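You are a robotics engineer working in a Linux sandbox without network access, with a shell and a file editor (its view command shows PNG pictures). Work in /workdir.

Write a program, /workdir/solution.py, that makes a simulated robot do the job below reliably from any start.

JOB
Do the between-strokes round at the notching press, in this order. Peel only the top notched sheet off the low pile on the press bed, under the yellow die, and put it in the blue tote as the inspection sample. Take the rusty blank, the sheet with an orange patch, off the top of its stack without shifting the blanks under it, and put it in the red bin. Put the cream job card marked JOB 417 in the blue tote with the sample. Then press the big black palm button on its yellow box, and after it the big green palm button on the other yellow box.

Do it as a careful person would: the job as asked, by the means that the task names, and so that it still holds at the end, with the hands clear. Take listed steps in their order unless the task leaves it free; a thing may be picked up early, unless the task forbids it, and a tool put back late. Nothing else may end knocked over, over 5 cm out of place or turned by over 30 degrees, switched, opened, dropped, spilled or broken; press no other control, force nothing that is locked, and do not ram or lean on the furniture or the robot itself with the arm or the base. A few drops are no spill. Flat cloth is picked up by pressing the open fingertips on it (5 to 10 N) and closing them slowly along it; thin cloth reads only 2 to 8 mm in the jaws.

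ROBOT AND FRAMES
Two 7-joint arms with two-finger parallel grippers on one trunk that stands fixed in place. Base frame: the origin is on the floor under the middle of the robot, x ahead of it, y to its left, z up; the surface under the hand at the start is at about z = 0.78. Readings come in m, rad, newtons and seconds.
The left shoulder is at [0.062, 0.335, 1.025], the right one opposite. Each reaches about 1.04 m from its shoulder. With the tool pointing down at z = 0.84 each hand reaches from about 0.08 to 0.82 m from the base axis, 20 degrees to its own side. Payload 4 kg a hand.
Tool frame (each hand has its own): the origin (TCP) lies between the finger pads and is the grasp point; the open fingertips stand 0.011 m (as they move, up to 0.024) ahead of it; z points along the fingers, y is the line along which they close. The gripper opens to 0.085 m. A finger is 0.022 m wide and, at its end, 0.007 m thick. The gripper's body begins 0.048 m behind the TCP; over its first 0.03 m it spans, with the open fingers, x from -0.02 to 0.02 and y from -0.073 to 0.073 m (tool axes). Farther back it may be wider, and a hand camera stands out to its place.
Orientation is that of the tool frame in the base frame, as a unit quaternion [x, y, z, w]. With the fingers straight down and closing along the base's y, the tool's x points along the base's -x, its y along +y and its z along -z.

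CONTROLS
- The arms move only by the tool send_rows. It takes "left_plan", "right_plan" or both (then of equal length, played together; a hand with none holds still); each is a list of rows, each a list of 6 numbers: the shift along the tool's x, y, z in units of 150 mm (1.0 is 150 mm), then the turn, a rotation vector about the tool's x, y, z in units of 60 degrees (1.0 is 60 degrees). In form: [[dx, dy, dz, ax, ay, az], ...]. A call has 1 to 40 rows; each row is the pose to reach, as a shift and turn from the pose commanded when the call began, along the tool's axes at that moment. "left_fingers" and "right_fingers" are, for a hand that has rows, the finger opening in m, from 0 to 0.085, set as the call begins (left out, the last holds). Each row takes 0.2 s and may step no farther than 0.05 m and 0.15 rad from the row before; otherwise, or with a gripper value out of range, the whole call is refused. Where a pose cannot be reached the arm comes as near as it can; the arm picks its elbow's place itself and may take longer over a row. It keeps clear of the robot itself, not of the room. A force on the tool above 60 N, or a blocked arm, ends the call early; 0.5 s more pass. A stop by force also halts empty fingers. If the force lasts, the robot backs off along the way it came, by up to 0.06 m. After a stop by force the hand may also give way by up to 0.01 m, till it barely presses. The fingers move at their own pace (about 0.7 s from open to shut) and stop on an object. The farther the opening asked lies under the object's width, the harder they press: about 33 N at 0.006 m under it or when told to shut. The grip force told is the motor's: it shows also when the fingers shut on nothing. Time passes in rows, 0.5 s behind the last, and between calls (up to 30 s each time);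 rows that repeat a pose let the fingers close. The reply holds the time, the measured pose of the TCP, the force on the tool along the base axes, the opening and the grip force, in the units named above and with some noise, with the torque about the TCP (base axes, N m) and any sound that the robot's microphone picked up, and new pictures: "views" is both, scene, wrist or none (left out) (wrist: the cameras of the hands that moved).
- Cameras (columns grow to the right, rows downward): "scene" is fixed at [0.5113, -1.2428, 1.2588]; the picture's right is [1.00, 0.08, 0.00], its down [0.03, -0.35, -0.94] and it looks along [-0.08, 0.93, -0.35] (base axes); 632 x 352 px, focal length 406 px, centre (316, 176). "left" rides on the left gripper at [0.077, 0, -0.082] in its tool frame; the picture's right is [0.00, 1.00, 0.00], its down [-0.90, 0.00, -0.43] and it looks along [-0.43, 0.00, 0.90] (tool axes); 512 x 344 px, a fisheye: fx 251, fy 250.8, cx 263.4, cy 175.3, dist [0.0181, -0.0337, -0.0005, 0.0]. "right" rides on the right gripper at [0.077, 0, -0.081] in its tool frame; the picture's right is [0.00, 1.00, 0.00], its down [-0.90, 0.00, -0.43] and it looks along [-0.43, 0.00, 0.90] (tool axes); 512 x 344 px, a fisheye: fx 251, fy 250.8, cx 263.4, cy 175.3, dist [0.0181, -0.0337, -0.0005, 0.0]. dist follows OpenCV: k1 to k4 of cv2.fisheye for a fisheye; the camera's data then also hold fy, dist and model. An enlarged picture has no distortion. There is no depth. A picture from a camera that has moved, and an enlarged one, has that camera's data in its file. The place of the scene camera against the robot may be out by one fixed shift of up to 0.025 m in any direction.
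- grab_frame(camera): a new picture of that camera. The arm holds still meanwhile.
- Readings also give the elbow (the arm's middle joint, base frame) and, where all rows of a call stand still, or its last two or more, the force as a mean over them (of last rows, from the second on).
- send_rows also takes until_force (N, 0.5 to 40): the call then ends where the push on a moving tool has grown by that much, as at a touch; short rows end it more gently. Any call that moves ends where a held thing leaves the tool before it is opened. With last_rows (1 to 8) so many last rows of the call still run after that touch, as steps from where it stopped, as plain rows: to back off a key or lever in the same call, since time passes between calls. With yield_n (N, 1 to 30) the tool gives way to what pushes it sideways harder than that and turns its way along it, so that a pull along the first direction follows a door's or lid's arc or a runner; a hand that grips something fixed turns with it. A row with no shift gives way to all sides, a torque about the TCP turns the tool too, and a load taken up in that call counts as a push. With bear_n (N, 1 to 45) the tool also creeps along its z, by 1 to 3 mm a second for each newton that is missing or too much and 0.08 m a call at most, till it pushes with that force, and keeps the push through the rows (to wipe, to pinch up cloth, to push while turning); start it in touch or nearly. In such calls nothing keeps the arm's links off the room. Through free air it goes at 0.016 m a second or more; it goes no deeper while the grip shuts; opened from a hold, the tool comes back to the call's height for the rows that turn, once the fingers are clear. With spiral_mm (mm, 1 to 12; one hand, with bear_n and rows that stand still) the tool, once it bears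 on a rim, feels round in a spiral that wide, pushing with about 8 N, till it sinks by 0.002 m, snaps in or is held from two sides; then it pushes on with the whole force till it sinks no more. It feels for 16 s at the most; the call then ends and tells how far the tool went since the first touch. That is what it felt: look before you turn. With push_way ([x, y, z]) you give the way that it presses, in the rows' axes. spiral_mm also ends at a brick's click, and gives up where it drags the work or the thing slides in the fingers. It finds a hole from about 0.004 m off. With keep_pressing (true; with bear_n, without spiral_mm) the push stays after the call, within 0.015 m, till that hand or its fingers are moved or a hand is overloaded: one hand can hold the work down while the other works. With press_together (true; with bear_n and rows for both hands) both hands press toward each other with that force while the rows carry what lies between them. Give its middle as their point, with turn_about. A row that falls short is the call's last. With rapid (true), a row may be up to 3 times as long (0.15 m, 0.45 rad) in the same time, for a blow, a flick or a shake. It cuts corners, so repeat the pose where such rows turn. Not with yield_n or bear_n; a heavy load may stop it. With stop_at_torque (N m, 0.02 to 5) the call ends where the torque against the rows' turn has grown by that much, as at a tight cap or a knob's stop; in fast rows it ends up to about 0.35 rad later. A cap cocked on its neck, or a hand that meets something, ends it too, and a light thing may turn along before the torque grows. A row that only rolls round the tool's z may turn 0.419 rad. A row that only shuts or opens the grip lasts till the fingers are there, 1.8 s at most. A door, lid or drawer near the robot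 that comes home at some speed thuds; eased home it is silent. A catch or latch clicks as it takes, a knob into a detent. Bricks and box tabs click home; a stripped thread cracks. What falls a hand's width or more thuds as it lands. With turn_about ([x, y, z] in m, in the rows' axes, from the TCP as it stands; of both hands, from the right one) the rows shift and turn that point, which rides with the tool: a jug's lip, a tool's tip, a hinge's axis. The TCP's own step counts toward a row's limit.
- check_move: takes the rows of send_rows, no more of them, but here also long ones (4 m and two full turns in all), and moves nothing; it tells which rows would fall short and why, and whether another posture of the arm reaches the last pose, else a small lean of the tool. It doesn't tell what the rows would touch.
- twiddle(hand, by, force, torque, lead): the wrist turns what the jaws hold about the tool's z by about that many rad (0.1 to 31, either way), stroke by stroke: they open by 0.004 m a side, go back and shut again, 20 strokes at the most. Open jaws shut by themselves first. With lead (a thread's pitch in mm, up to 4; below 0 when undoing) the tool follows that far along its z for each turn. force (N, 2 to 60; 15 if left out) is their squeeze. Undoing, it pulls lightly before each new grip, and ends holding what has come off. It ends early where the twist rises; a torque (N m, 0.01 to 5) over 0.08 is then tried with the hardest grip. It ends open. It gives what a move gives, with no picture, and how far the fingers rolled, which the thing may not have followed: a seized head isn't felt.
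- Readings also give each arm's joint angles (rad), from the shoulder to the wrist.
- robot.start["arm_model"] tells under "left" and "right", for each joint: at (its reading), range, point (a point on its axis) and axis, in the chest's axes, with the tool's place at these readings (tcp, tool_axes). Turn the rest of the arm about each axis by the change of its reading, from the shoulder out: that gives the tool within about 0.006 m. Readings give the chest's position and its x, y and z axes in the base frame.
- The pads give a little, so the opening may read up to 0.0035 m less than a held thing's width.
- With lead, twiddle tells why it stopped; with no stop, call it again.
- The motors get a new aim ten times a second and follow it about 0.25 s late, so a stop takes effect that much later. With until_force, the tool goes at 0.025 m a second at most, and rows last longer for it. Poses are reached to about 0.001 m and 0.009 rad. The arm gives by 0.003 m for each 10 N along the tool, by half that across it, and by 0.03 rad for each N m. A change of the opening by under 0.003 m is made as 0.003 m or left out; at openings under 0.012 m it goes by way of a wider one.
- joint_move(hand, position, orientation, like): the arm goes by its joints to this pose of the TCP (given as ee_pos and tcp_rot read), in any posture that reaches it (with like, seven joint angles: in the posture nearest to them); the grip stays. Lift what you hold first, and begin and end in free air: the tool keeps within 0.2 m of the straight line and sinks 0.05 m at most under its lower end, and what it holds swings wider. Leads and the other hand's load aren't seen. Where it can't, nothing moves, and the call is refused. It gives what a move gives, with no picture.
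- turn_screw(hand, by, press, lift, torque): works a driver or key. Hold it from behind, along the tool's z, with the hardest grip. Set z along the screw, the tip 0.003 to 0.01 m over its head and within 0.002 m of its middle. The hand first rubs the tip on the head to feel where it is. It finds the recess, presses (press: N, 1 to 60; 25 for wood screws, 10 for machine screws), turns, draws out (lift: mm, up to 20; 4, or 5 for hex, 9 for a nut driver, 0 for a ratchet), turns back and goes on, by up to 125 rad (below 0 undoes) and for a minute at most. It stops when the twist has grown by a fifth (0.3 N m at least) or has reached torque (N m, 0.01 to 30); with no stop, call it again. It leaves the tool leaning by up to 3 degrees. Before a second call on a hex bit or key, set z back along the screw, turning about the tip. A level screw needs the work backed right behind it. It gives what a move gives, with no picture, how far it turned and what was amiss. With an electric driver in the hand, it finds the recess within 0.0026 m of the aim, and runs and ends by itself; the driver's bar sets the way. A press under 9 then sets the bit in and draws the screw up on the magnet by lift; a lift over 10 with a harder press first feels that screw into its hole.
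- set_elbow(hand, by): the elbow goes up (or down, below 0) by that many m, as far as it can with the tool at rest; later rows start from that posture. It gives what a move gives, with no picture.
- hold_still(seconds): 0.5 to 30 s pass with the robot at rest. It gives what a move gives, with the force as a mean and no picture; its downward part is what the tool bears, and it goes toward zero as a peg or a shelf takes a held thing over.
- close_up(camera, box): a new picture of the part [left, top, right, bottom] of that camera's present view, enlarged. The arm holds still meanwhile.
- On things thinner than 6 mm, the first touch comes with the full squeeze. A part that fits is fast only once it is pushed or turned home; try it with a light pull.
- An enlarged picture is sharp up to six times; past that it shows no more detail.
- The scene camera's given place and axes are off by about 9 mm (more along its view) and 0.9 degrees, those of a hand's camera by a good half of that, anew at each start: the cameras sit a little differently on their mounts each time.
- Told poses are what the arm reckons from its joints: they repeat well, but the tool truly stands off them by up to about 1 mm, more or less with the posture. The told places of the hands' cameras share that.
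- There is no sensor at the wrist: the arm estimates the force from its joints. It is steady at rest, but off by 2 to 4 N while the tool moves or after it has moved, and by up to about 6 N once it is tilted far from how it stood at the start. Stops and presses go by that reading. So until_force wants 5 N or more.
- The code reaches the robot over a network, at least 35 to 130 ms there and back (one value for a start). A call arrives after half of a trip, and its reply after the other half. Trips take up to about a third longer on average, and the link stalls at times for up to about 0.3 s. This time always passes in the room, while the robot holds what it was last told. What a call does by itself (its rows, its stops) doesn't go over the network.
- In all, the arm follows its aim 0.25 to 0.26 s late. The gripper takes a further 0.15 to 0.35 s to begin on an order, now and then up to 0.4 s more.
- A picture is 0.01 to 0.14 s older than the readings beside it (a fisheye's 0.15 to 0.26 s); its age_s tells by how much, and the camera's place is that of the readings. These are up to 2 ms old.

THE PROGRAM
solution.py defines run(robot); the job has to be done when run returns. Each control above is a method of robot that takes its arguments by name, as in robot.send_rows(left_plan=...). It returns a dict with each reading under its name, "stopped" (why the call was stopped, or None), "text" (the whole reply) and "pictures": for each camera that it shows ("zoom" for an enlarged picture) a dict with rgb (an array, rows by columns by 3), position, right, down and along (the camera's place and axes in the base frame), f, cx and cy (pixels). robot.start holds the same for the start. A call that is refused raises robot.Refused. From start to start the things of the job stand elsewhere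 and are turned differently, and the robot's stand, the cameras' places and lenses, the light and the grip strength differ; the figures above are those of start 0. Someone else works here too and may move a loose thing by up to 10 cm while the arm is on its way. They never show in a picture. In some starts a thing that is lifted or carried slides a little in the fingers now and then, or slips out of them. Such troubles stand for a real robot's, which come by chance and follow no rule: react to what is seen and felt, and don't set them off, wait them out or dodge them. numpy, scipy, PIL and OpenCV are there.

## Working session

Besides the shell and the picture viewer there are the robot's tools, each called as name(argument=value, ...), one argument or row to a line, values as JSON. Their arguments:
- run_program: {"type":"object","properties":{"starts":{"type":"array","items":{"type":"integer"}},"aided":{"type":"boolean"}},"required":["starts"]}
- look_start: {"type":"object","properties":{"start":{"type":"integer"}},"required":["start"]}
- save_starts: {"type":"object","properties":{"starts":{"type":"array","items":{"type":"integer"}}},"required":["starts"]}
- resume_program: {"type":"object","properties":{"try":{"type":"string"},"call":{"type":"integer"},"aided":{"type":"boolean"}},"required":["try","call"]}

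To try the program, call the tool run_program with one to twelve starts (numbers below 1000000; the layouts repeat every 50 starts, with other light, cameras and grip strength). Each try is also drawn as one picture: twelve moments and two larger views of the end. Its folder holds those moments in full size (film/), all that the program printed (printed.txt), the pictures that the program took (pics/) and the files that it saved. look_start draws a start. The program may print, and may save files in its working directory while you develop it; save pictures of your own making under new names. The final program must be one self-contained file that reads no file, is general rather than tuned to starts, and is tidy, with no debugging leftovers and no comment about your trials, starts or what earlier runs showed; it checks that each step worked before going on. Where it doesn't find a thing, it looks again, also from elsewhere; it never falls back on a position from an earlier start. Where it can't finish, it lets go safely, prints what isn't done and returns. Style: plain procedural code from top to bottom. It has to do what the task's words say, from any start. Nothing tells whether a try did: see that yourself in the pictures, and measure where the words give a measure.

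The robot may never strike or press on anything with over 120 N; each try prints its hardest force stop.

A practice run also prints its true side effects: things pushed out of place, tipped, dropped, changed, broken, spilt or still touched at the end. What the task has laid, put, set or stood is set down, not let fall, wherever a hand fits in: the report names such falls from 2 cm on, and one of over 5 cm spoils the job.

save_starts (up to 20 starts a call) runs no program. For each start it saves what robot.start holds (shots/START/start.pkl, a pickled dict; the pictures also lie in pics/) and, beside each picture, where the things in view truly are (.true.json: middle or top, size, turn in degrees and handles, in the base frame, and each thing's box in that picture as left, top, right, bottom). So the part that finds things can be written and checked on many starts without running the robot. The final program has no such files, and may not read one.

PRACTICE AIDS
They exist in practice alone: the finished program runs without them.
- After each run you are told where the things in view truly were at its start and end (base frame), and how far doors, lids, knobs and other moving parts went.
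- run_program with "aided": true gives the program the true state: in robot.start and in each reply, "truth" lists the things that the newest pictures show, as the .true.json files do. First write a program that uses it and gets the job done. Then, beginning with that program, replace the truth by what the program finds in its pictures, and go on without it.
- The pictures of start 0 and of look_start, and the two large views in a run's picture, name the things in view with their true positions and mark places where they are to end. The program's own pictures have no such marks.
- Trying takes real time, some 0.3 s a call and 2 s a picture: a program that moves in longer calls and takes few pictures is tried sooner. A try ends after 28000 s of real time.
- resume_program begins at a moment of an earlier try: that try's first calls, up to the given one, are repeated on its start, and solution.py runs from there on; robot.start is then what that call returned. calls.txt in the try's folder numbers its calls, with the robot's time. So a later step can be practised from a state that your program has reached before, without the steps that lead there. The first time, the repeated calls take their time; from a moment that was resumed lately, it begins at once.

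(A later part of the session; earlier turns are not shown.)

```bash
cd /workdir; cat src/p3.py
```

```text
# ---------------------------------------------------------------- taking a flat thing

def facing(flat, angle):
    """The flat's centre, its own heading nearest to angle, and its size along and across that."""
    at, long_side = places[flat["name"]]
    quarters = round((angle - long_side) / 90)
    length, width = flat["size"][::-1] if quarters % 2 else flat["size"]
    return at, long_side + 90 * quarters, length, width


def grip_pose(grip, far_edge, angle, tilt, pitch=None, spare=0.0):
    """Tool pose with the flat tilted up about its far edge and the pads sloping by pitch.

    The near edge rests on the lower pad and the upper fingertip on the flat's face,
    with the jaws spare wider than that.
    """
    pads = tilted(angle, tilt if pitch is None else pitch)
    skew = np.radians(grip["skew"])
    along, across = pads @ [np.cos(skew), np.sin(skew), 0], pads[:, 2] * grip["roll"]
    gape = 0.0 if pitch is None else grip["depth"] * np.tan(np.radians(pitch - tilt))
    near_edge = far_edge + tilted(angle, tilt) @ [-grip["length"], grip["offset"], 0]
    tip = near_edge + pads @ [grip["depth"] - 0.011 * abs(np.sin(skew)), 0.012 * np.sin(skew), (gape - spare) / 2]
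    return tip - along * tip_ahead(gape), np.column_stack([np.cross(across, along), across, along])


def jaw_gape(grip):
    return grip["depth"] * np.tan(np.radians(grip["pitch"])) + JAW_PLAY


def view_pose(flat, at, angle):
    """Pose from which the hand's camera sees the whole flat, also once it is slid out."""
    back = facing(flat, angle)[2] / 2 + flat["standoff"]
    return at - back * heading(angle) + 0.11 * UP, camera_up(angle, flat["lean"])


def slide_pose(flat, at, angle):
    """Pose that puts both fingertips on the flat, well over its support."""
    rotation = camera_up(angle, flat["lean"])
    return at + flat["spot"] * heading(angle) - rotation @ [-0.011, 0, tip_ahead(flat["spread"])], rotation


def pinch_way(grip, at, angle):
    """Poses from the side of the overhanging flat to the pinch."""
    pinch = grip_pose(grip, at + heading(angle) * grip["length"] / 2, angle, 0, grip["pitch"], JAW_PLAY)
    back = pinch[0] - (grip["depth"] + 0.01) * tilted(angle, grip["pitch"])[:, 0] + 0.005 * UP
    return [(back + 0.09 * UP, pinch[1]), (back, pinch[1]), raised(pinch, 0.005), pinch]


def standing_way(grip, at, angle):
    """Poses that stand the pinched flat on its far edge at this place and then take it deeper."""
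    stand = grip_pose(grip, at - 0.002 * UP, angle, 90)
    return [grip_pose(grip, at + 0.03 * UP, angle, 68), raised(stand, 0.03), stand,
            raised(stand, grip["depth"] - grip["hold"])]


def taking_way(flat, grip, remaining):
    """The poses to look at the flat, slide it by remaining and take hold of it, and their clearance."""
    at, angle, _, _ = facing(flat, grip["angle"])
    view, slide = view_pose(flat, at, angle), slide_pose(flat, at, angle)
    back = -remaining * heading(angle)
    pinch = [raised(view, 0.04)] + pinch_way(grip, at + back, angle)
    stand = standing_way(grip, at, angle) if grip["hold"] > grip["depth"] else []
    gap = min(clearance([view, slide, (slide[0] + back, slide[1])], flat["spread"], target="bench"),
              clearance(between(view, pinch, 0.03, 0.3) + stand, jaw_gape(grip)))
    return [view, slide] + pinch + stand, gap


def grip_choices(flat, wanted, remaining):
    """(cost, grip, way) of the pinches at one edge that keep clear; off its middle only where that is cheaper."""
    _, angle, length, width = facing(flat, wanted)
    choices = []
    for skew, roll in itertools.product((0, 20, 40, 60), (1, -1)):
        cheapest = np.inf
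        for offset, pitch in itertools.product((0, -0.1, 0.1, -0.2, 0.2, -0.3, 0.3), flat["pitches"]):
            cost = 0.004 * (pitch - flat["pitches"][0]) ** 3 + 0.05 * skew + 6 * abs(offset)
            if cost < cheapest:
                grip = dict(angle=angle, length=length, width=width, depth=flat["depth"], hold=flat["hold"],
                            pitch=pitch, roll=roll, skew=skew * roll, offset=offset * width)
                way, gap = taking_way(flat, grip, remaining)
                if cost + crowding(gap) < cheapest:
                    cheapest = cost + crowding(gap)
                    choices.append((cheapest, grip, way))
    return choices


def plan_grip(flat, box, angles, remaining):
    """The easiest grip, if any, with its hand and way, with which the flat can also be set down in the box."""
    choices = [choice for angle in angles for choice in grip_choices(flat, angle, remaining)]
    best = np.inf, None, None
    for (cost, grip, way), hand in itertools.product(sorted(choices, key=lambda choice: choice[0]), SIDE):
        way = [overhead(hand, way[0])] + way
        arm = postures(hand, way) if cost + 1.8 < best[0] and hand in flat["hands"] else []
        placings = plan_placings(dict(grip, hand=hand), box) if arm and cost + arm[0][0] + 1.2 < best[0] else []
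        if placings and cost + arm[0][0] + placings[0][0] < best[0]:
            best = cost + arm[0][0] + placings[0][0], dict(grip, hand=hand), way
    note("GRIP", best[1] and [best[1][k] for k in "hand angle pitch roll skew offset".split()], best[0])
    return best[1:]


def unmoved(name, before, distance):
    at, angle = places[name]
    return np.linalg.norm(at - before[0]) < distance and abs(angle - before[1]) < 8


def inspect(flat):
    """Measure the flat, and the boxes near it, from close by."""
    hand = flat["hands"][0]
    at, angle, _, _ = facing(flat, 0)
    view = raised(view_pose(flat, at, angle), 0.02)
    use_only(hand)
    travel(hand, [overhead(hand, view), view])
    locate([look(hand)], (TOTE, BIN))
    move(hand, [view])
    find_at_home(look(hand), flat, angle)


def approach(flat, box):
    """Bring a hand to where it sees the flat closely; returns a grip that suits things as they lie now."""
    name = flat["name"]
    for _ in range(4):
        planned = places[name]
        grip, way = plan_grip(flat, box, flat["edges"], flat["slide"])
        if not grip:
            inspect(flat)
            continue
        hand = grip["hand"]
        use_only(hand)
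        travel(hand, way)
        locate([look(hand)], [TOTE, BIN] + [CARD] * (flat is CARD))
        way, gap = taking_way(flat, grip, flat["slide"])
        if not unmoved(name, planned, 0.03) or gap < 0.001:
            continue
        move(hand, way[:1], fingers=flat["spread"])
        if not find_at_home(look(hand), flat, grip["angle"]):
            search(name, flat, flat["hands"])
        elif taking_way(flat, grip, flat["slide"])[1] > 0.001:
            return grip
    raise RuntimeError(f"no way was found to take the {name}")


def slide_to(hand, flat, goal, angle):
    """Press the fingertips on the flat and draw it to the goal, turning it to the heading."""
    at, now, _, _ = facing(flat, angle)
    pose = slide_pose(flat, at, now)
    end = slide_pose(flat, goal + flat["lag"] * (goal - at) / np.linalg.norm(goal - at), angle)
    move(hand, [(pose[0] - 0.03 * heading(now) + 0.04 * UP, pose[1]), raised(pose, 0.01)], settle=2)
    touch(hand, pose, 0.005, 0.006)
    push = dict(bear_n=flat["press"], push_way=(pose[1].T @ -UP).tolist(), settle=2)
    send(hand, [(tool(hand)[0], pose[1])], **push)
    send(hand, [(tool(hand)[0] + end[0] - pose[0], end[1])], step=0.004, **push)
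    send(hand, [(tool(hand)[0] + 0.025 * UP, end[1])], step=0.015, settle=0)


def draw_out(flat, grip):
    """Slide the flat until it squarely overhangs the support on which it lay at home; tells whether it does."""
    hand, name = grip["hand"], flat["name"]
    for _ in range(6):
        angle = grip["angle"]
        goal = grip["home"] - flat["slide"] * heading(angle)
        at, now, _, _ = facing(flat, angle)
        along, across, _ = np.abs((at - goal) @ turned(UP, angle))
        if along < 0.0025 and across < flat["leeway"] and abs(now - angle) < 4:
            return True
        slide_to(hand, flat, goal, angle)
        move(hand, [view_pose(flat, grip["home"], angle)])
        remember(name, goal + 0.3 * (at - goal), places[name][1] + 0.8 * (angle - now))
        view = look(hand)
        locate([view], (TOTE, BIN))
        if not find_flat(view, flat, angle, NEAR) and not find_astray(view, flat, grip):
            break
        if flat is CARD:
            follow_cork(view, grip)
    return False


def pinch_up(flat, grip):
    """Close the jaws on the overhanging edge and tilt the flat up into them; tells whether it is held."""
    hand, (at, angle, length, _) = grip["hand"], facing(flat, grip["angle"])
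    way = pinch_way(grip, at, angle)
    move(hand, [raised(tool(hand), 0.04)] + way[:2], fingers=jaw_gape(grip))
    move(hand, way[2:3], step=0.01)
    # The upper fingertip holds the flat down, or the closing jaws would squirt it away.
    sink = touch(hand, way[3], 0.003, 0.007) - flat["preload"]
    pressed = raised(way[3], sink)
    send(hand, [pressed], settle=2)
    send(hand, [pressed], start=pressed, fingers=0, settle=2)
    far_edge, pitch = at + heading(angle) * length / 2, grip["pitch"]
    if flat["name"] == CARD["name"]:
        # Tilted slowly, the card would push its light block along.
        arc = [grip_pose(grip, far_edge + 0.02 * UP - 0.008 * heading(angle), angle, pitch)]
        call("send_rows", **{hand + "_plan": as_rows(pressed, arc * 3)}, rapid=True)
    else:
        arc = [grip_pose(grip, far_edge + 0.004 * share * heading(angle) + (1 - share) * sink * UP,
                         angle, pitch * share, pitch) for share in np.arange(1, 17) / 16]
        send(hand, arc, start=pressed)
    if holding(hand) and opening(hand) < flat["thickest"]:
        return take_deeper(grip)
    if opening(hand) >= flat["thickest"]:
        send(hand, arc[len(arc) // 4:][::-1], step=0.01)
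    send(hand, [tool(hand)], fingers=jaw_gape(grip), settle=3)
    send(hand, [(tool(hand)[0] + way[1][0] - way[3][0], way[1][1]), way[0]], step=0.015)
    return False


def take_deeper(grip):
    """Stand a flat that is pinched by little on its support and take a deeper hold; tells whether it is held."""
    hand, way = grip["hand"], standing_way(grip, grip["home"], grip["angle"])
    if grip["hold"] > grip["depth"] and not send(hand, way[:2]):
        lower(hand, way[2], 0.019, 0.002)
        send(hand, [tool(hand)], fingers=JAW_PLAY, settle=3)
        send(hand, way[3:], step=0.01)
        send(hand, [tool(hand)], fingers=0, settle=3)
    return holding(hand)


def find_again(flat, grip):
    """Measure the flat on its support; tells whether it is there and faces the way that the grip needs."""
    hand, home, angle = grip["hand"], grip["home"], grip["angle"]
    pose = view_pose(flat, home, angle)
    use_only(hand)
    travel(hand, [overhead(hand, pose), pose] + pinch_way(grip, home - flat["slide"] * heading(angle), angle))
    move(hand, [pose], fingers=flat["spread"])
    view = look(hand)
    found = find_astray(view, flat, grip)
    if found and flat is CARD:
        follow_cork(view, grip)
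    return found and facing(flat, angle)[2] == grip["length"]


# ---------------------------------------------------------------- fetching a flat that fell on the bench

def fallen(flat):
    """The flat as it is to be found and handled on the bench."""
    return dict(flat, fallen=True, top=BENCH + 0.002, least=0.85, hands=list(SIDE), standoff=0.047, lean=75,
                spread=min(flat["size"][1] - 0.026, 0.085), spot=0, slide=0, leeway=0.003)


def sweep_gap(flat, start, end):
    """How closely the flat, once under way, passes anything on the bench between two places."""
    outline = itertools.product(*(np.linspace(-side / 2, side / 2, 9) for side in flat["size"]), [0], [0])
    path = between((start[0], turned(UP, start[1])), [(end[0], turned(UP, end[1]))], 0.015, 0.2)
    return swept_gap(np.array(list(outline)), path[1:] or path, "bench")


def plan_drag(flat, start, end):
    """The easiest hand, if any, side of the flat and way with which it is slid between two places."""
    best = np.inf, None
    for side, hand in itertools.product((0, 90, 180, 270), SIDE):
        ends = [slide_pose(flat, at, angle + side) for at, angle in (start, end)]
        cost = crowding(clearance(between(ends[0], ends, 0.02, 0.2), flat["spread"], target="bench"))
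        way = [overhead(hand, ends[0]), *ends]
        arm = postures(hand, way) if cost < best[0] else []
        if arm and cost + arm[0][0] < best[0]:
            best = cost + arm[0][0], (hand, side, way)
    return best[1]


def next_drag(flat, goal):
    """The next place on the flat's way to the goal, which may lead round a corner, and the drag to it."""
    start = places[flat["name"]]
    field = level_grid(places["black"][0] * [1, 1, 0] + [-0.11, 0, goal[0][2]], 0, (0.3, 1.2), 0.02).reshape(-1, 3)
    detours = np.linalg.norm(field - start[0], axis=1) + np.linalg.norm(field - goal[0], axis=1)
    stops = [goal, *itertools.product(field[np.argsort(detours)[:400]], np.linspace(start[1], goal[1], 3))]
    for margin, stop in itertools.product((0.006, 0, -0.006), stops):
        if sweep_gap(flat, start, stop) > margin and sweep_gap(flat, stop, goal) > margin:
            drag = plan_drag(flat, start, stop)
            if drag and plan_drag(flat, stop, goal):
                return stop, drag
    raise RuntimeError(f"the fallen {flat['name']} cannot be slid to the bench's edge")


def edge_grip(flat, box):
    """A place between the palm buttons where a corner of the flat stands out over the bench, and a grip for it.

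    The hand comes from beyond the bench's far edge, and its upper fingertip bears just inside that edge.
    """
    name, (at, now), angle = flat["name"], places[flat["name"]], 120
    ends = sorted((now + (angle + turn - now + 90) % 180 - 90 for turn in (0, 90)), key=lambda end: abs(end - now))
    for y, end, pitch in itertools.product((-0.17, -0.19, -0.15), ends, flat["pitches"][:-3:-1]):
        places[name] = at, end
        _, _, length, width = facing(flat, angle)
        grip = dict(hand="right", angle=angle, length=length, width=width, depth=flat["depth"], hold=flat["hold"],
                    pitch=pitch, roll=-1, skew=-20, offset=-0.2 * width)
        fingertip = places["black"][0] * [1, 1, 0] + [BENCH_EDGE - 0.007, y, flat["top"]]
        inward = [length / 2 - flat["depth"] / np.cos(np.radians(pitch)), 0.2 * width - 0.005, 0]
        goal = places[name] = fingertip + turned(UP, angle) @ inward, end
        way, gap = taking_way(flat, grip, 0)
        places[name] = at, now
        if gap > 0.002 and sweep_gap(flat, goal, goal) > 0.004 and postures("right", way) and plan_placings(grip, box):
            return goal, dict(grip, home=goal[0])
    raise RuntimeError(f"there is no room to take the fallen {name}")


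def fetch(hand, flat, box):
    """Find the flat on the bench and slide it to the edge; returns a grip for it there."""
    name, view = flat["name"], look(hand)
    if not locate([view], [flat]):
        view = search(name, flat, flat["hands"])
    locate([view], (CORK, TOTE, BIN))
    goal, grip = edge_grip(flat, box)
    for _ in range(6):
        if unmoved(name, goal, 0.02):
            return grip
        stop, (hand, side, way) = next_drag(flat, goal)
        note("FETCH", places[name], goal, stop, hand, side)
        use_only(hand)
        travel(hand, way)
        move(hand, way[:1], fingers=flat["spread"])
        slide_to(hand, flat, stop[0], stop[1] + side)
        remember(name, *stop)
        locate([search(name, flat, [hand] + flat["hands"])], (CORK, TOTE, BIN))
    raise RuntimeError(f"the fallen {name} would not slide")


# ---------------------------------------------------------------- setting it down

def placing_way(grip, box, quarter, tilt):
    """Poses from above the box to the flat's far edge on its floor, and the way out."""
    grip = dict(grip, depth=grip["hold"])
    at, long_side = places[box["name"]]
    angle = long_side + 90 * quarter
    reach = min(box["floor"][quarter % 2] / 2 - 0.007, grip["length"] / 2 + 0.05)
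    slack = (box["floor"][1 - quarter % 2] - grip["width"]) / 2 - 0.008
    aside = np.clip(grip["skew"] * 0.0008, -slack, slack)
    far_edge = at * [1, 1, 0] + (BENCH + 0.004) * UP + reach * heading(angle) + aside * heading(angle + 90)
    entry = far_edge - min(0.035, reach) * heading(angle)
    steep = max(tilt, 80)
    above, down = grip_pose(grip, entry, angle, steep), grip_pose(grip, far_edge, angle, tilt)
    out = down[0] - (grip["depth"] + 0.015) * tilted(angle, tilt)[:, 0], down[1]
    return [raised(above, 1.17 - above[0][2]), raised(above, box["top"] - BENCH + 0.025), raised(above, 0.05),
            raised(down, 0.035), down, out, raised(out, 0.1)]


def plan_placings(grip, box):
    """(cost, grip as the flat will lie, side of the box, tilt), cheapest first."""
    flipped = dict(grip, roll=-grip["roll"], skew=-grip["skew"], offset=-grip["offset"])
    options = []
    for quarter, (extra, held) in itertools.product(range(4), ((0, grip), (1, flipped))):
        along, across = box["floor"][::-1] if quarter % 2 else box["floor"]
        if grip["length"] > along - 0.01 or grip["width"] > across - 0.02:
            continue
        costs = {}
        for tilt in range(34, 83, 4):
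            way = placing_way(held, box, quarter, tilt)
            costs[tilt] = tilt / 40 + crowding(min(clearance(between(way[1], way[2:5], 0.02, 0.1), 0),
                                                   clearance(between(way[4], way[4:], 0.02, 0.1), 0.016)))
        for tilt in sorted(costs, key=costs.get)[:4:3]:
            arm = np.isfinite(costs[tilt]) and postures(grip["hand"], placing_way(held, box, quarter, tilt))
            if arm:
                options.append((costs[tilt] + extra + arm[0][0], held, quarter, tilt))
    return sorted(options, key=lambda option: option[0])


def hover(grip, box, options):
    """Bring the held flat over the box, wherever that stands now; returns the placing way."""
    hand, name = grip["hand"], box["name"]
    for _ in range(4):
        planned = places[name]
        if not options:
            raise RuntimeError(f"the {name} is out of reach")
        _, held, quarter, tilt = options[0]
        note("PUT", quarter, tilt, held["roll"] == grip["roll"], [round(float(o[0]), 2) for o in options])
        travel(hand, placing_way(held, box, quarter, tilt))
        if name not in locate([look(hand)], [box]):
            search(name, box, [hand])
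            travel(hand, placing_way(held, box, quarter, tilt))
        if unmoved(name, planned, 0.02):
            return placing_way(held, box, quarter, tilt)
        options = plan_placings(grip, box)
    raise RuntimeError(f"the {name} would not stay in its place")


def set_down(hand, way):
    """Stand the held flat on its far edge, leaning over, and let it go; it may have slid out a little."""
    move(hand, way[1:4], settle=0)
    lift = lower(hand, way[4], 0.033, 0.006)
    send(hand, [tool(hand)], fingers=0.016, settle=3)
    move(hand, [raised(pose, max(lift, 0)) for pose in way[5:]], step=0.015)
    move(hand, way[:1])


def carry(flat, grip, box, options):
    """Lift the held flat clear and set it down in the box; tells whether it stayed in the jaws until there."""
    hand = grip["hand"]
    for _ in range(3):
        try:
            rise(hand, -heading(grip["angle"]) * (0.02 if flat is SHEET else 0))
            set_down(hand, hover(grip, box, options))
            return True
        except RuntimeError:
            note("TROUBLE", _sys.exc_info()[1])
            if not holding(hand):
                at, angle = places[box["name"]]
                inside = np.all(np.abs((tool(hand)[0] - at) @ turned(UP, angle))[:2] < np.divide(box["mouth"], 2))
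                rise(hand)
                return inside
    raise RuntimeError(f"the {flat['name']} could not be set down")


def seen_in(hand, flat, box):
    """Look for the flat in the box, from elsewhere too if need be."""
    if lies_in(look(hand), flat, box):
        return True
    for pitch in (70, 100):
        travel(hand, [(places[box["name"]][0] + 0.2 * UP, camera_up(0, pitch))])
        if lies_in(look(hand), flat, box):
            return True
    return False


def transfer(thing, box):
    """Take the flat thing, and only that, set it down in the box and see that it lies there."""
    flat, grip = thing, approach(thing, box)
    grip["home"], grip["angle"], _, _ = facing(flat, grip["angle"])
    for _ in range(5):
        state["grip"] = grip
        if draw_out(flat, grip):
            options = plan_placings(grip, box)
            if pinch_up(flat, grip) and carry(flat, grip, box, options) and seen_in(grip["hand"], thing, box):
                return
        if not find_again(flat, grip):
            flat = fallen(thing)
            grip = fetch(grip["hand"], flat, box)
            if not find_again(flat, grip):
                break
    raise RuntimeError(f"the {flat['name']} slipped and could not be taken again")


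# ---------------------------------------------------------------- the palm buttons

def button_poses(colour):
    """Poses to look at the button and to touch it with the shut fingers, turned clear of the boxes."""
    top = places[colour][0] * [1, 1, 0] + (BUTTON_TOP + tip_ahead(0)) * UP
    angle = max((0, 30, -30, 60, -60, 90, -90), key=lambda angle: min(
        clearance([(top - 0.008 * UP, camera_up(angle, 90))], 0, target=colour), 0.02))
    return (top - 0.02 * heading(angle) + 0.12 * UP, camera_up(angle, 90)), (top, camera_up(angle, 90))


def push_home(hand, top):
    """Press down in small steps until the button has clicked and sinks no more; tells whether it clicked."""
    aim = raised(top, 0.006)
    move(hand, [raised(top, 0.05), aim], fingers=0, settle=4)
    idle = state["reply"][hand + "_wrist_force"][2]
    clicked = False
    for depth in np.arange(0.002, 0.028, 0.003):
        height = tool(hand)[0][2]
        stopped = send(hand, [raised(top, -depth)], start=aim)
        aim = raised(top, -depth)
        clicked = clicked or "click" in state["reply"]["text"]
        force = state["reply"][hand + "_wrist_force"][2] - idle
        if stopped or force > 45 or clicked and force > 10 and height - tool(hand)[0][2] < 0.001:
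            break
    send(hand, [raised(top, 0.03)], step=0.02, start=None if stopped else aim)
    return clicked


def press_button(colour):
    hand = "left" if places[colour][0][1] > 0 else "right"
    use_only(hand)
    for _ in range(3):
        view, top = button_poses(colour)
        travel(hand, [overhead(hand, view), view, top])
        move(hand, [view], fingers=0.085)
        if colour not in locate([look(hand)], (TOTE, BIN, BUTTON_BOX)):
            search(colour, BUTTON_BOX, [hand])
        elif push_home(hand, button_poses(colour)[1]):
            rise(hand)
            return
    raise RuntimeError(f"the {colour} palm button did not click")


# ---------------------------------------------------------------- the round

def let_go():
    """Lay whatever a hand still holds on the bare bench, and take both hands up."""
    for hand in SIDE:
        rise(hand)
        if holding(hand) and "grip" in state:
            spot = dict(name=hand + " spot", top=BENCH + 0.04, floor=(0.22, 0.22))
            for _, held, quarter, tilt in plan_placings(state["grip"], spot)[:1]:
                way = placing_way(held, spot, quarter, tilt)
                travel(hand, way)
                set_down(hand, way)


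def run(robot):
    state.clear()
    places.clear()
    state.update(robot=robot, reply=robot.start, mounts={hand: np.zeros(6) for hand in SIDE})
    steps = [("the notched sheet into the blue tote", transfer, SHEET, TOTE),
             ("the rusty blank into the red bin", transfer, BLANK, BIN),
             ("the job card into the blue tote", transfer, CARD, TOTE),
             ("pressing the black palm button", press_button, "black"),
             ("pressing the green palm button", press_button, "green")]
    try:
        survey()
        while steps:
            _, action, *things = steps[0]
            action(*things)
            del steps[0]
        print("The round is done.")
    except (RuntimeError, robot.Refused) as trouble:
        note("FAILED", trouble)
        print(f"Stopped: {trouble}. Not done: {'; '.join(step[0] for step in steps)}.")
        try:
            let_go()
        except (RuntimeError, robot.Refused) as further:
            print(f"The hands could not be cleared: {further}.")
```

```bash
cd /workdir; cat src/p1.py
```

```text
"""The between-strokes round at the notching press.

Each flat thing is slid part way off its support, pinched by its faces, tilted up
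about its far edge and set down in its box. Then the two palm buttons are pressed.
Lengths are in metres and angles in degrees; a pose is (position, rotation matrix).
"""
import itertools

import cv2
import numpy as np
from scipy.optimize import least_squares, minimize
from scipy.spatial.transform import Rotation

UP = np.array([0.0, 0.0, 1.0])
SIDE = {"left": 1, "right": -1}
NEAR, FAR, BOTH = (1, 0), (0, 1), (1, 1)
DIRECTIONS = np.array([np.cos(np.arange(72) * np.pi / 36), np.sin(np.arange(72) * np.pi / 36)])
BENCH = 0.78
TRAVEL_HEIGHT = 1.13
BUTTON_TOP = 0.857
BENCH_EDGE = 0.081  # the far one, along x from the black palm button
JAW_PLAY = 0.008

# The flat things. top: the height where it lies. edges: the headings to come from.
# standoff, lean, spread: the hand's distance from the edge, pitch and opening as it looks and slides.
# spot, press, slide, lag: where and how hard the fingertips bear, how far they draw it, and how far it lags.
# leeway: how far it may then lie to one side.
# depth, pitches, preload: reach of the pads over the edge, their slopes, their first push.
# hold: their reach as it is carried.
# thickest: the most that one alone reads in the jaws. least: the poorest fit that counts as found.
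STEEL = dict(size=(0.185, 0.12), edges=(0,), standoff=0.076, lean=55, spread=0.085, spot=-0.003, press=7,
             lag=0.003, leeway=0.008, depth=0.033, pitches=(37, 40, 43, 46), preload=0.009, hold=0.033,
             thickest=0.0012)
SHEET = dict(STEEL, name="notched sheet", top=0.787, slide=0.045, hands=("right", "left"), least=0.3)
BLANK = dict(STEEL, name="rusty blank", top=0.8805, slide=0.040, hands=("left",), least=0.55)
CARD = dict(name="job card", size=(0.127, 0.076), top=0.812, edges=(0, 90, 180, 270), hands=("right", "left"),
            standoff=0.047, lean=70, spread=0.03, spot=0.008, press=5, slide=0.017, lag=0, leeway=0.008,
            depth=0.021, pitches=(46, 50), preload=0.002, hold=0.035, thickest=0.005,
            colour="white", bottom=0.81, foot=(0.127, 0.076), rounding=0.002, least=0.75)

# The boxes: outer size at the top and at the foot, corner radius, and inner mouth and floor.
TOTE = dict(name="blue tote", colour="blue", top=0.90, bottom=BENCH, size=(0.299, 0.199), foot=(0.275, 0.175),
            rounding=0.018, least=0.45, mouth=(0.272, 0.173), floor=(0.27, 0.166))
BIN = dict(name="red bin", colour="red", top=0.905, bottom=BENCH, size=(0.235, 0.15), foot=(0.225, 0.14),
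           rounding=0.004, least=0.5, mouth=(0.22, 0.141), floor=(0.22, 0.136))
BUTTON_BOX = dict(name="button box", colour="yellow", top=0.835, bottom=BENCH, size=(0.075, 0.075),
                  foot=(0.075, 0.075), rounding=0.006, least=0.5)
CORK = dict(name="cork block", colour="tan", top=0.81, bottom=BENCH, size=(0.11, 0.062), foot=(0.11, 0.062),
            rounding=0.002, least=0.55)

# Fixed furniture to keep off, as x and y spans from the black palm button and a z span.
FURNITURE = [
    ((-0.05, 0.05), (0.14, 0.50), (BENCH, 0.84)),    # control box
    ((-0.032, -0.008), (0.163, 0.187), (0.84, 0.857)),  # reset button
    ((-0.023, 0.013), (0.252, 0.288), (0.84, 0.871)),  # mode selector
    ((-0.03, 0.0), (0.32, 0.40), (0.84, 0.857)),     # stop and start buttons
    ((-0.025, 0.025), (0.425, 0.475), (0.84, 0.885)),  # emergency stop
    ((-0.15, -0.06), (-0.91, -0.81), (BENCH, 0.88)),  # mains isolator
    ((0.331, 0.8), (-0.45, 0.05), (0.877, 1.7)),     # die and ram
    ((0.22, 0.8), (-0.7, -0.35), (1.2, 2.0)),        # flywheel
    ((-0.05, 0.09), (0.8, 0.96), (BENCH, 1.05)),     # bottle
]
# The robot's own arm columns and mast, in the base frame.
COLUMNS = [((0.0, 0.12), (0.27, 0.39), (0.7, 1.1)), ((0.0, 0.12), (-0.39, -0.27), (0.7, 1.1)),
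           ((-0.10, -0.02), (-0.04, 0.04), (0.7, 1.6))]

# Where a hand looks over the bench from: x, y to its own side, z, heading and pitch.
OUTLOOKS = [(0.47, 0.22, 1.17, 0, 62), (0.44, 0.52, 1.17, 0, 72), (0.32, 0.05, 1.17, 0, 80),
            (0.32, 0.32, 1.17, 0, 80), (0.32, 0.60, 1.17, 0, 80), (0.42, 0.30, 1.14, 90, 80),
            (0.42, 0.42, 1.14, -80, 80), (0.34, 0.40, 1.20, 0, 60)]

state = {}   # the robot, its last reply and the hand cameras' mounts
places = {}  # name -> (position, heading of the long side) as last seen


# ---------------------------------------------------------------- geometry

def heading(angle):
    return np.array([np.cos(np.radians(angle)), np.sin(np.radians(angle)), 0.0 * angle])


def turned(axis, angle):
    return Rotation.from_rotvec(np.multiply(axis, np.radians(angle))).as_matrix()


def tilted(angle, tilt):
    """Axes (ahead, left, normal) of a plane that slopes down towards a heading."""
    return turned(UP, angle) @ turned([0, 1, 0], tilt)


def camera_up(angle, pitch):
    """Tool rotation that points along a heading, pitched down, with the camera on top."""
    return tilted(angle, pitch) @ np.array([[0, 0, 1], [0, -1, 0], [1, 0, 0]])


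def tip_ahead(opening):
    """How far the fingertips stand ahead of the TCP at this opening."""
    return np.sqrt(0.0575 ** 2 - (opening / 2 - 0.0056) ** 2) - 0.033


def raised(pose, height):
    return pose[0] + height * UP, pose[1]


def between(start, stops, step, turn):
    """Poses from start through the stops, at most step (m) and turn (rad) apart."""
    poses = []
    for (p, a), (q, b) in zip([start] + stops, stops):
        twist = Rotation.from_matrix(a.T @ b).as_rotvec()
        count = int(np.ceil(max(np.linalg.norm(q - p) / step, np.linalg.norm(twist) / turn, 1)))
        for share in np.arange(1, count + 1) / count:
            poses.append((p + (q - p) * share, a @ Rotation.from_rotvec(twist * share).as_matrix()))
    return poses


# ---------------------------------------------------------------- clearance

def hand_balls(opening):
    """Spheres (x, y, z, radius) in the tool frame that cover the hand and wrist."""
    tip, bend = tip_ahead(opening), 0.8 * (1 - opening / 0.085)
    link = np.array([opening / 2 + 0.0245, tip - 0.051])
    knuckle = np.array([0.0306 + 0.0315 * np.cos(bend) + 0.0038 * np.sin(bend),
                        -0.0835 + 0.0315 * np.sin(bend) - 0.0038 * np.cos(bend)])
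    balls = [(0, 0, z, 0.04) for z in (-0.09, -0.115, -0.14)]
    balls += [(0, 0, z, 0.047) for z in (-0.18, -0.22, -0.26, -0.31)]
    balls += [(0.082, 0, -0.088, 0.024), (-0.048, 0, -0.09, 0.026),
              (0.06, 0.027, -0.152, 0.024), (0.06, -0.027, -0.152, 0.024)]
    for sx, sy in itertools.product((-1, 1), repeat=2):
        balls += [(sx * 0.007, sy * (opening / 2 + 0.004), tip - back, 0.004) for back in (0.004, 0.018, 0.033)]
        balls += [(sx * 0.011, sy * y, z, 0.009) for y, z in (link, (link + knuckle) / 2, knuckle)]
    return np.array(balls)


def obstacles(target):
    """Blocks (origin, heading, spans) for the furniture, buttons and box walls found so far."""
    blocks = [(np.zeros(3), 0, spans) for spans in COLUMNS]
    if "black" in places:
        bench = [((-0.32, BENCH_EDGE), (-1.2, 1.0), (0.70, BENCH))] * (target != "bench")
        blocks += [(places["black"][0] * [1, 1, 0], 0, spans) for spans in FURNITURE + bench]
    for colour in {"black", "green"} & set(places) - {target}:
        blocks.append((places[colour][0] * [1, 1, 0], 0, ((-0.04, 0.04), (-0.04, 0.04), (BENCH, BUTTON_TOP))))
        blocks.append((places[colour][0] * [1, 1, 0], 0, ((-0.02, 0.02), (-0.055, 0.055), (BENCH, BENCH + 0.015))))
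    if CORK["name"] in places:
        at, angle = places[CORK["name"]]
        blocks.append((at * [1, 1, 0], angle, [(-side / 2, side / 2) for side in CORK["size"]] + [(BENCH, at[2])]))
    for box in (TOTE, BIN):
        if box["name"] in places:
            at, angle = places[box["name"]]
            (a, b), (c, d) = np.divide(box["mouth"], 2), np.divide(box["size"], 2)
            walls = [((a, c), (-d, d)), ((-c, -a), (-d, d)), ((-c, c), (b, d)), ((-c, c), (-d, -b))]
            blocks += [(at * [1, 1, 0], angle, wall + ((BENCH, box["top"]),)) for wall in walls]
    return blocks


def swept_gap(balls, poses, target=None):
    """Smallest gap between spheres that ride through these poses and any obstacle but the target."""
    points = np.array([p + balls[:, :3] @ rotation.T for p, rotation in poses])
    gap = 1.0
    for origin, angle, spans in obstacles(target):
        low, high = np.transpose(spans)
        local = (points - origin) @ turned(UP, angle)
        outside = np.maximum(low - local, local - high)
        distance = np.linalg.norm(np.maximum(outside, 0), axis=2) + np.minimum(outside.max(axis=2), 0)
        gap = min(gap, (distance - balls[:, 3]).min())
    return gap


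def clearance(poses, opening, loaded=False, target=None):
    """Smallest gap between the hand at these poses, loaded or not, and any obstacle but its target."""
    return swept_gap(np.vstack([hand_balls(opening)] + [(0, 0, 0.04, 0.13)] * loaded), poses, target)


def crowding(gap):
    """Cost of passing an obstacle this closely."""
    return np.inf if gap < 0.003 else 100 * max(0.012 - gap, 0)


# ---------------------------------------------------------------- arm model

def forward(hand, joints):
    """Tool positions and rotations, joint points and joint axes for a batch of postures."""
    model = state["robot"].start["arm_model"][hand]
    rotation = np.tile(np.eye(3), (len(joints), 1, 1))
    shift = np.tile(state["robot"].start["chest position"], (len(joints), 1))
    points, axes = [], []
    for i, (axis, point) in enumerate(zip(np.array(model["axis"]), np.array(model["point"]))):
        points.append(rotation @ point + shift)
        axes.append(rotation @ axis)
        step = Rotation.from_rotvec(np.outer(joints[:, i] - model["at"][i], axis)).as_matrix()
        shift = shift + np.einsum("nij,nj->ni", rotation, point - step @ point)
        rotation = rotation @ step
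    return (rotation @ model["tcp"] + shift, rotation @ np.transpose(model["tool_axes"]),
            np.stack(points, 1), np.stack(axes, 1))


def joint_limits(hand):
    return np.transpose(state["robot"].start["arm_model"][hand]["range"])


def inverse(hand, joints, pose, rounds):
    """Damped least squares from a batch of postures to a pose; also tells which arrived."""
    for _ in range(rounds):
        tcp, rotation, points, axes = forward(hand, joints)
        twist = Rotation.from_matrix(pose[1] @ rotation.transpose(0, 2, 1)).as_rotvec()
        error = np.hstack([pose[0] - tcp, 0.3 * twist])
        rates = np.concatenate([np.cross(axes, tcp[:, None] - points), 0.3 * axes], axis=2)
        step = rates @ np.linalg.solve(rates.transpose(0, 2, 1) @ rates + 1e-3 * np.eye(6), error[..., None])
        step = step[..., 0] / np.maximum(1, 2 * np.abs(step).max(axis=1))
        joints = np.clip(joints + step, *joint_limits(hand))
    return joints, np.linalg.norm(error, axis=1) < 0.002


def strain(hand, joints):
    """Cost of postures near joint limits, twisted, with a straight wrist or a low or inward elbow."""
    low, high = joint_limits(hand)
    room = np.minimum(joints - low, high - joints) * [1, 1, 1, 2, 1, 1, 1]
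    elbow = forward(hand, joints)[2][:, 3]
    return (10 * (np.maximum(0.5 - room, 0) ** 2).sum(axis=1) + 2 * np.maximum(0.4 - np.abs(joints[:, 5]), 0)
            + 10 * np.maximum(1.27 - elbow[:, 2], 0) + 5 * np.maximum(0.2 - SIDE[hand] * elbow[:, 1], 0)
            + 10 * np.maximum(-0.05 - elbow[:, 0], 0) + 0.8 * joints[:, 2] ** 2)


def postures(hand, poses):
    """(cost, joints) at the first pose from which the other poses can be followed, cheapest first."""
    now = np.array(state["reply"][hand + "_joint angles"])
    seeds = np.random.default_rng(0).uniform([-1.5, 0, -1, 0.6, -1, 0.5, -3], [1.5, 1, 1, 2, 1, 1.8, 3], (50, 7))
    first, arrived = inverse(hand, np.vstack([now, seeds]), poses[0], 25)
    first = joints = first[arrived]
    if not len(first):
        return []
    cost = strain(hand, first) + 1.5 * (first[:, 5] < 0)
    for stop in between(poses[0], poses[1:], 0.08, 0.35):
        joints, arrived = inverse(hand, joints, stop, 4)
        cost = np.where(arrived, np.maximum(cost, strain(hand, joints)), np.inf)
    cost += 0.1 * np.linalg.norm(first - now, axis=1)
    return [(cost[i], first[i]) for i in np.argsort(cost) if np.isfinite(cost[i])]


# ---------------------------------------------------------------- motion

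def call(control, **arguments):
    """Use a control; readings that its reply lacks are kept from the one before."""
    state["reply"] = {**state["reply"], **getattr(state["robot"], control)(**arguments)}
    return state["reply"]


def tool(hand):
    reply = state["reply"]
    return np.array(reply[hand + "_ee_pos"]), Rotation.from_quat(reply[hand + "_tcp_rot"]).as_matrix()


def opening(hand):
    return state["reply"][hand + "_width"]


def holding(hand):
    return 0.0003 < opening(hand) < 0.005


def as_rows(start, poses):
    origin, axes = start
    return [np.r_[axes.T @ (p - origin) / 0.15,
                  Rotation.from_matrix(axes.T @ rotation).as_rotvec(degrees=True) / 60].tolist()
            for p, rotation in poses]


def send(hand, stops, step=0.035, settle=1, fingers=None, start=None, **options):
    """Send rows through the stops; start is the commanded pose if the arm is held off it.

    Returns why the robot stopped early, or None.
    """
    start = start or tool(hand)
    poses = between(start, stops, step, 0.11) + [stops[-1]] * settle
    if fingers is not None:
        options[hand + "_fingers"] = float(fingers)
    while poses:
        batch, poses = poses[:26], poses[26:]
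        stopped = call("send_rows", **{hand + "_plan": as_rows(start, batch)}, **options)["stopped"]
        if stopped:
            return stopped
        start = batch[-1]
    return None


def move(hand, stops, **options):
    """Move through free air and make sure of arriving."""
    empty = not holding(hand)
    stopped = send(hand, stops, **options)
    if empty and "left the tool" in (stopped or ""):  # what had slipped still leant on the fingers
        stopped = send(hand, stops, **options)
    if not stopped and np.linalg.norm(tool(hand)[0] - stops[-1][0]) > 0.0015:
        stopped = send(hand, stops[-1:])
    if stopped or np.linalg.norm(tool(hand)[0] - stops[-1][0]) > 0.006:
        raise RuntimeError(f"the {hand} hand did not arrive ({stopped or 'out of reach'})")


def lower(hand, pose, above, below):
    """Go down slowly until a touch near the pose, or to so far below it; tells the height over the pose."""
    for _ in range(3):
        send(hand, [raised(pose, -below)], step=0.002, settle=0, until_force=5)
        height = tool(hand)[0][2] - pose[0][2]
        if height < above:
            return height
    raise RuntimeError(f"the {hand} hand met something on its way down")


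def touch(hand, pose, above, below):
    """Go down to a touch that must come near the pose; tells the height over the pose."""
    height = lower(hand, pose, above, below + 0.008)
    if height < -below:
        raise RuntimeError(f"the {hand} hand felt no touch where it should")
    return height


def pose_of(hand, joints):
    tcp, rotation, _, _ = forward(hand, joints[None])
    return tcp[0], rotation[0]


def joints_to(hand, joints, halvings=3):
    """Go to a posture; a move that the robot refuses is made in halves."""
    at, rotation = pose_of(hand, joints)
    try:
        stopped = call("joint_move", hand=hand, position=at.tolist(), like=joints.tolist(),
                       orientation=Rotation.from_matrix(rotation).as_quat().tolist())["stopped"]
    except state["robot"].Refused as refusal:
        if not halvings:
            raise RuntimeError(f"the {hand} arm's move was refused ({refusal})") from None
        joints_to(hand, (joints + state["reply"][hand + "_joint angles"]) / 2, halvings - 1)
        joints_to(hand, joints, halvings - 1)
    else:
        if stopped:
            raise RuntimeError(f"the {hand} arm was stopped on its way ({stopped})")


def can_swing(hand, start, end):
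    """Whether the hand stays high and clear on the straight way between two postures."""
    tcp, rotation, _, _ = forward(hand, np.linspace(start, end, 20)[1:])
    return (tcp[:, 2].min() > 1.05 and rotation[:, 2, 2].max() < 0.2
            and clearance(list(zip(tcp, rotation)), 0.085, holding(hand)) > 0.02)


def route(hand, poses):
    """Postures, if any, that lead to the first pose and suit the others; the fewest if the hand is loaded.

    Where the straight way is blocked, the wrist is turned over at the resting place.
    """
    now = np.array(state["reply"][hand + "_joint angles"])
    rest = postures(hand, [rest_pose(hand)])[0][1]
    ways = [(cost + count * (1.5 if holding(hand) else 0.2), [now, *stops, goal])
            for (cost, goal), count in itertools.product(postures(hand, poses), range(4))
            for stops in itertools.combinations([np.r_[rest[:4], now[4:]], rest, np.r_[rest[:4], goal[4:]]], count)]
    for _, way in sorted(ways, key=lambda way: way[0]):
        if all(can_swing(hand, start, end) for start, end in zip(way, way[1:])):
            return way[1:]
    return []


def travel(hand, poses):
    """Rise, and go by the joints to the first pose, in a posture that suits the others as well."""
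    rise(hand)
    way = route(hand, poses)
    if not way:
        raise RuntimeError(f"the {hand} arm found no way to its work")
    for joints in way:
        joints_to(hand, joints)


def rest_pose(hand):
    return np.array([0.25, 0.66 * SIDE[hand], 1.18]), camera_up(60 * SIDE[hand], 80)


def overhead(hand, pose):
    """The pose at travelling height, over the bench and leaning as the arm finds easy."""
    at = np.array([min(pose[0][0], 0.45 if holding(hand) else 0.55), pose[0][1], TRAVEL_HEIGHT])
    easy = 0.8 * (at - [0.06, 0.33 * SIDE[hand], TRAVEL_HEIGHT]) - UP
    return at, Rotation.align_vectors([easy], [pose[1][:, 2]])[0].as_matrix() @ pose[1]


def rise(hand, back=0):
    """Take the hand up to travelling height: first clear of its work, then over the bench."""
    now = tool(hand)
    if now[0][2] < TRAVEL_HEIGHT - 0.02:
        clear = now[0] + back + 0.05 * UP, now[1]
        high = raised(clear, np.clip(TRAVEL_HEIGHT - clear[0][2], 0, 0.11))
        move(hand, [raised(now, 0.02), clear, high, overhead(hand, high)])


def use_only(hand):
    """Put the other arm to rest."""
    other = "left" if hand == "right" else "right"
    if np.linalg.norm(tool(other)[0] - rest_pose(other)[0]) > 0.03:
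        travel(other, [rest_pose(other)])
```

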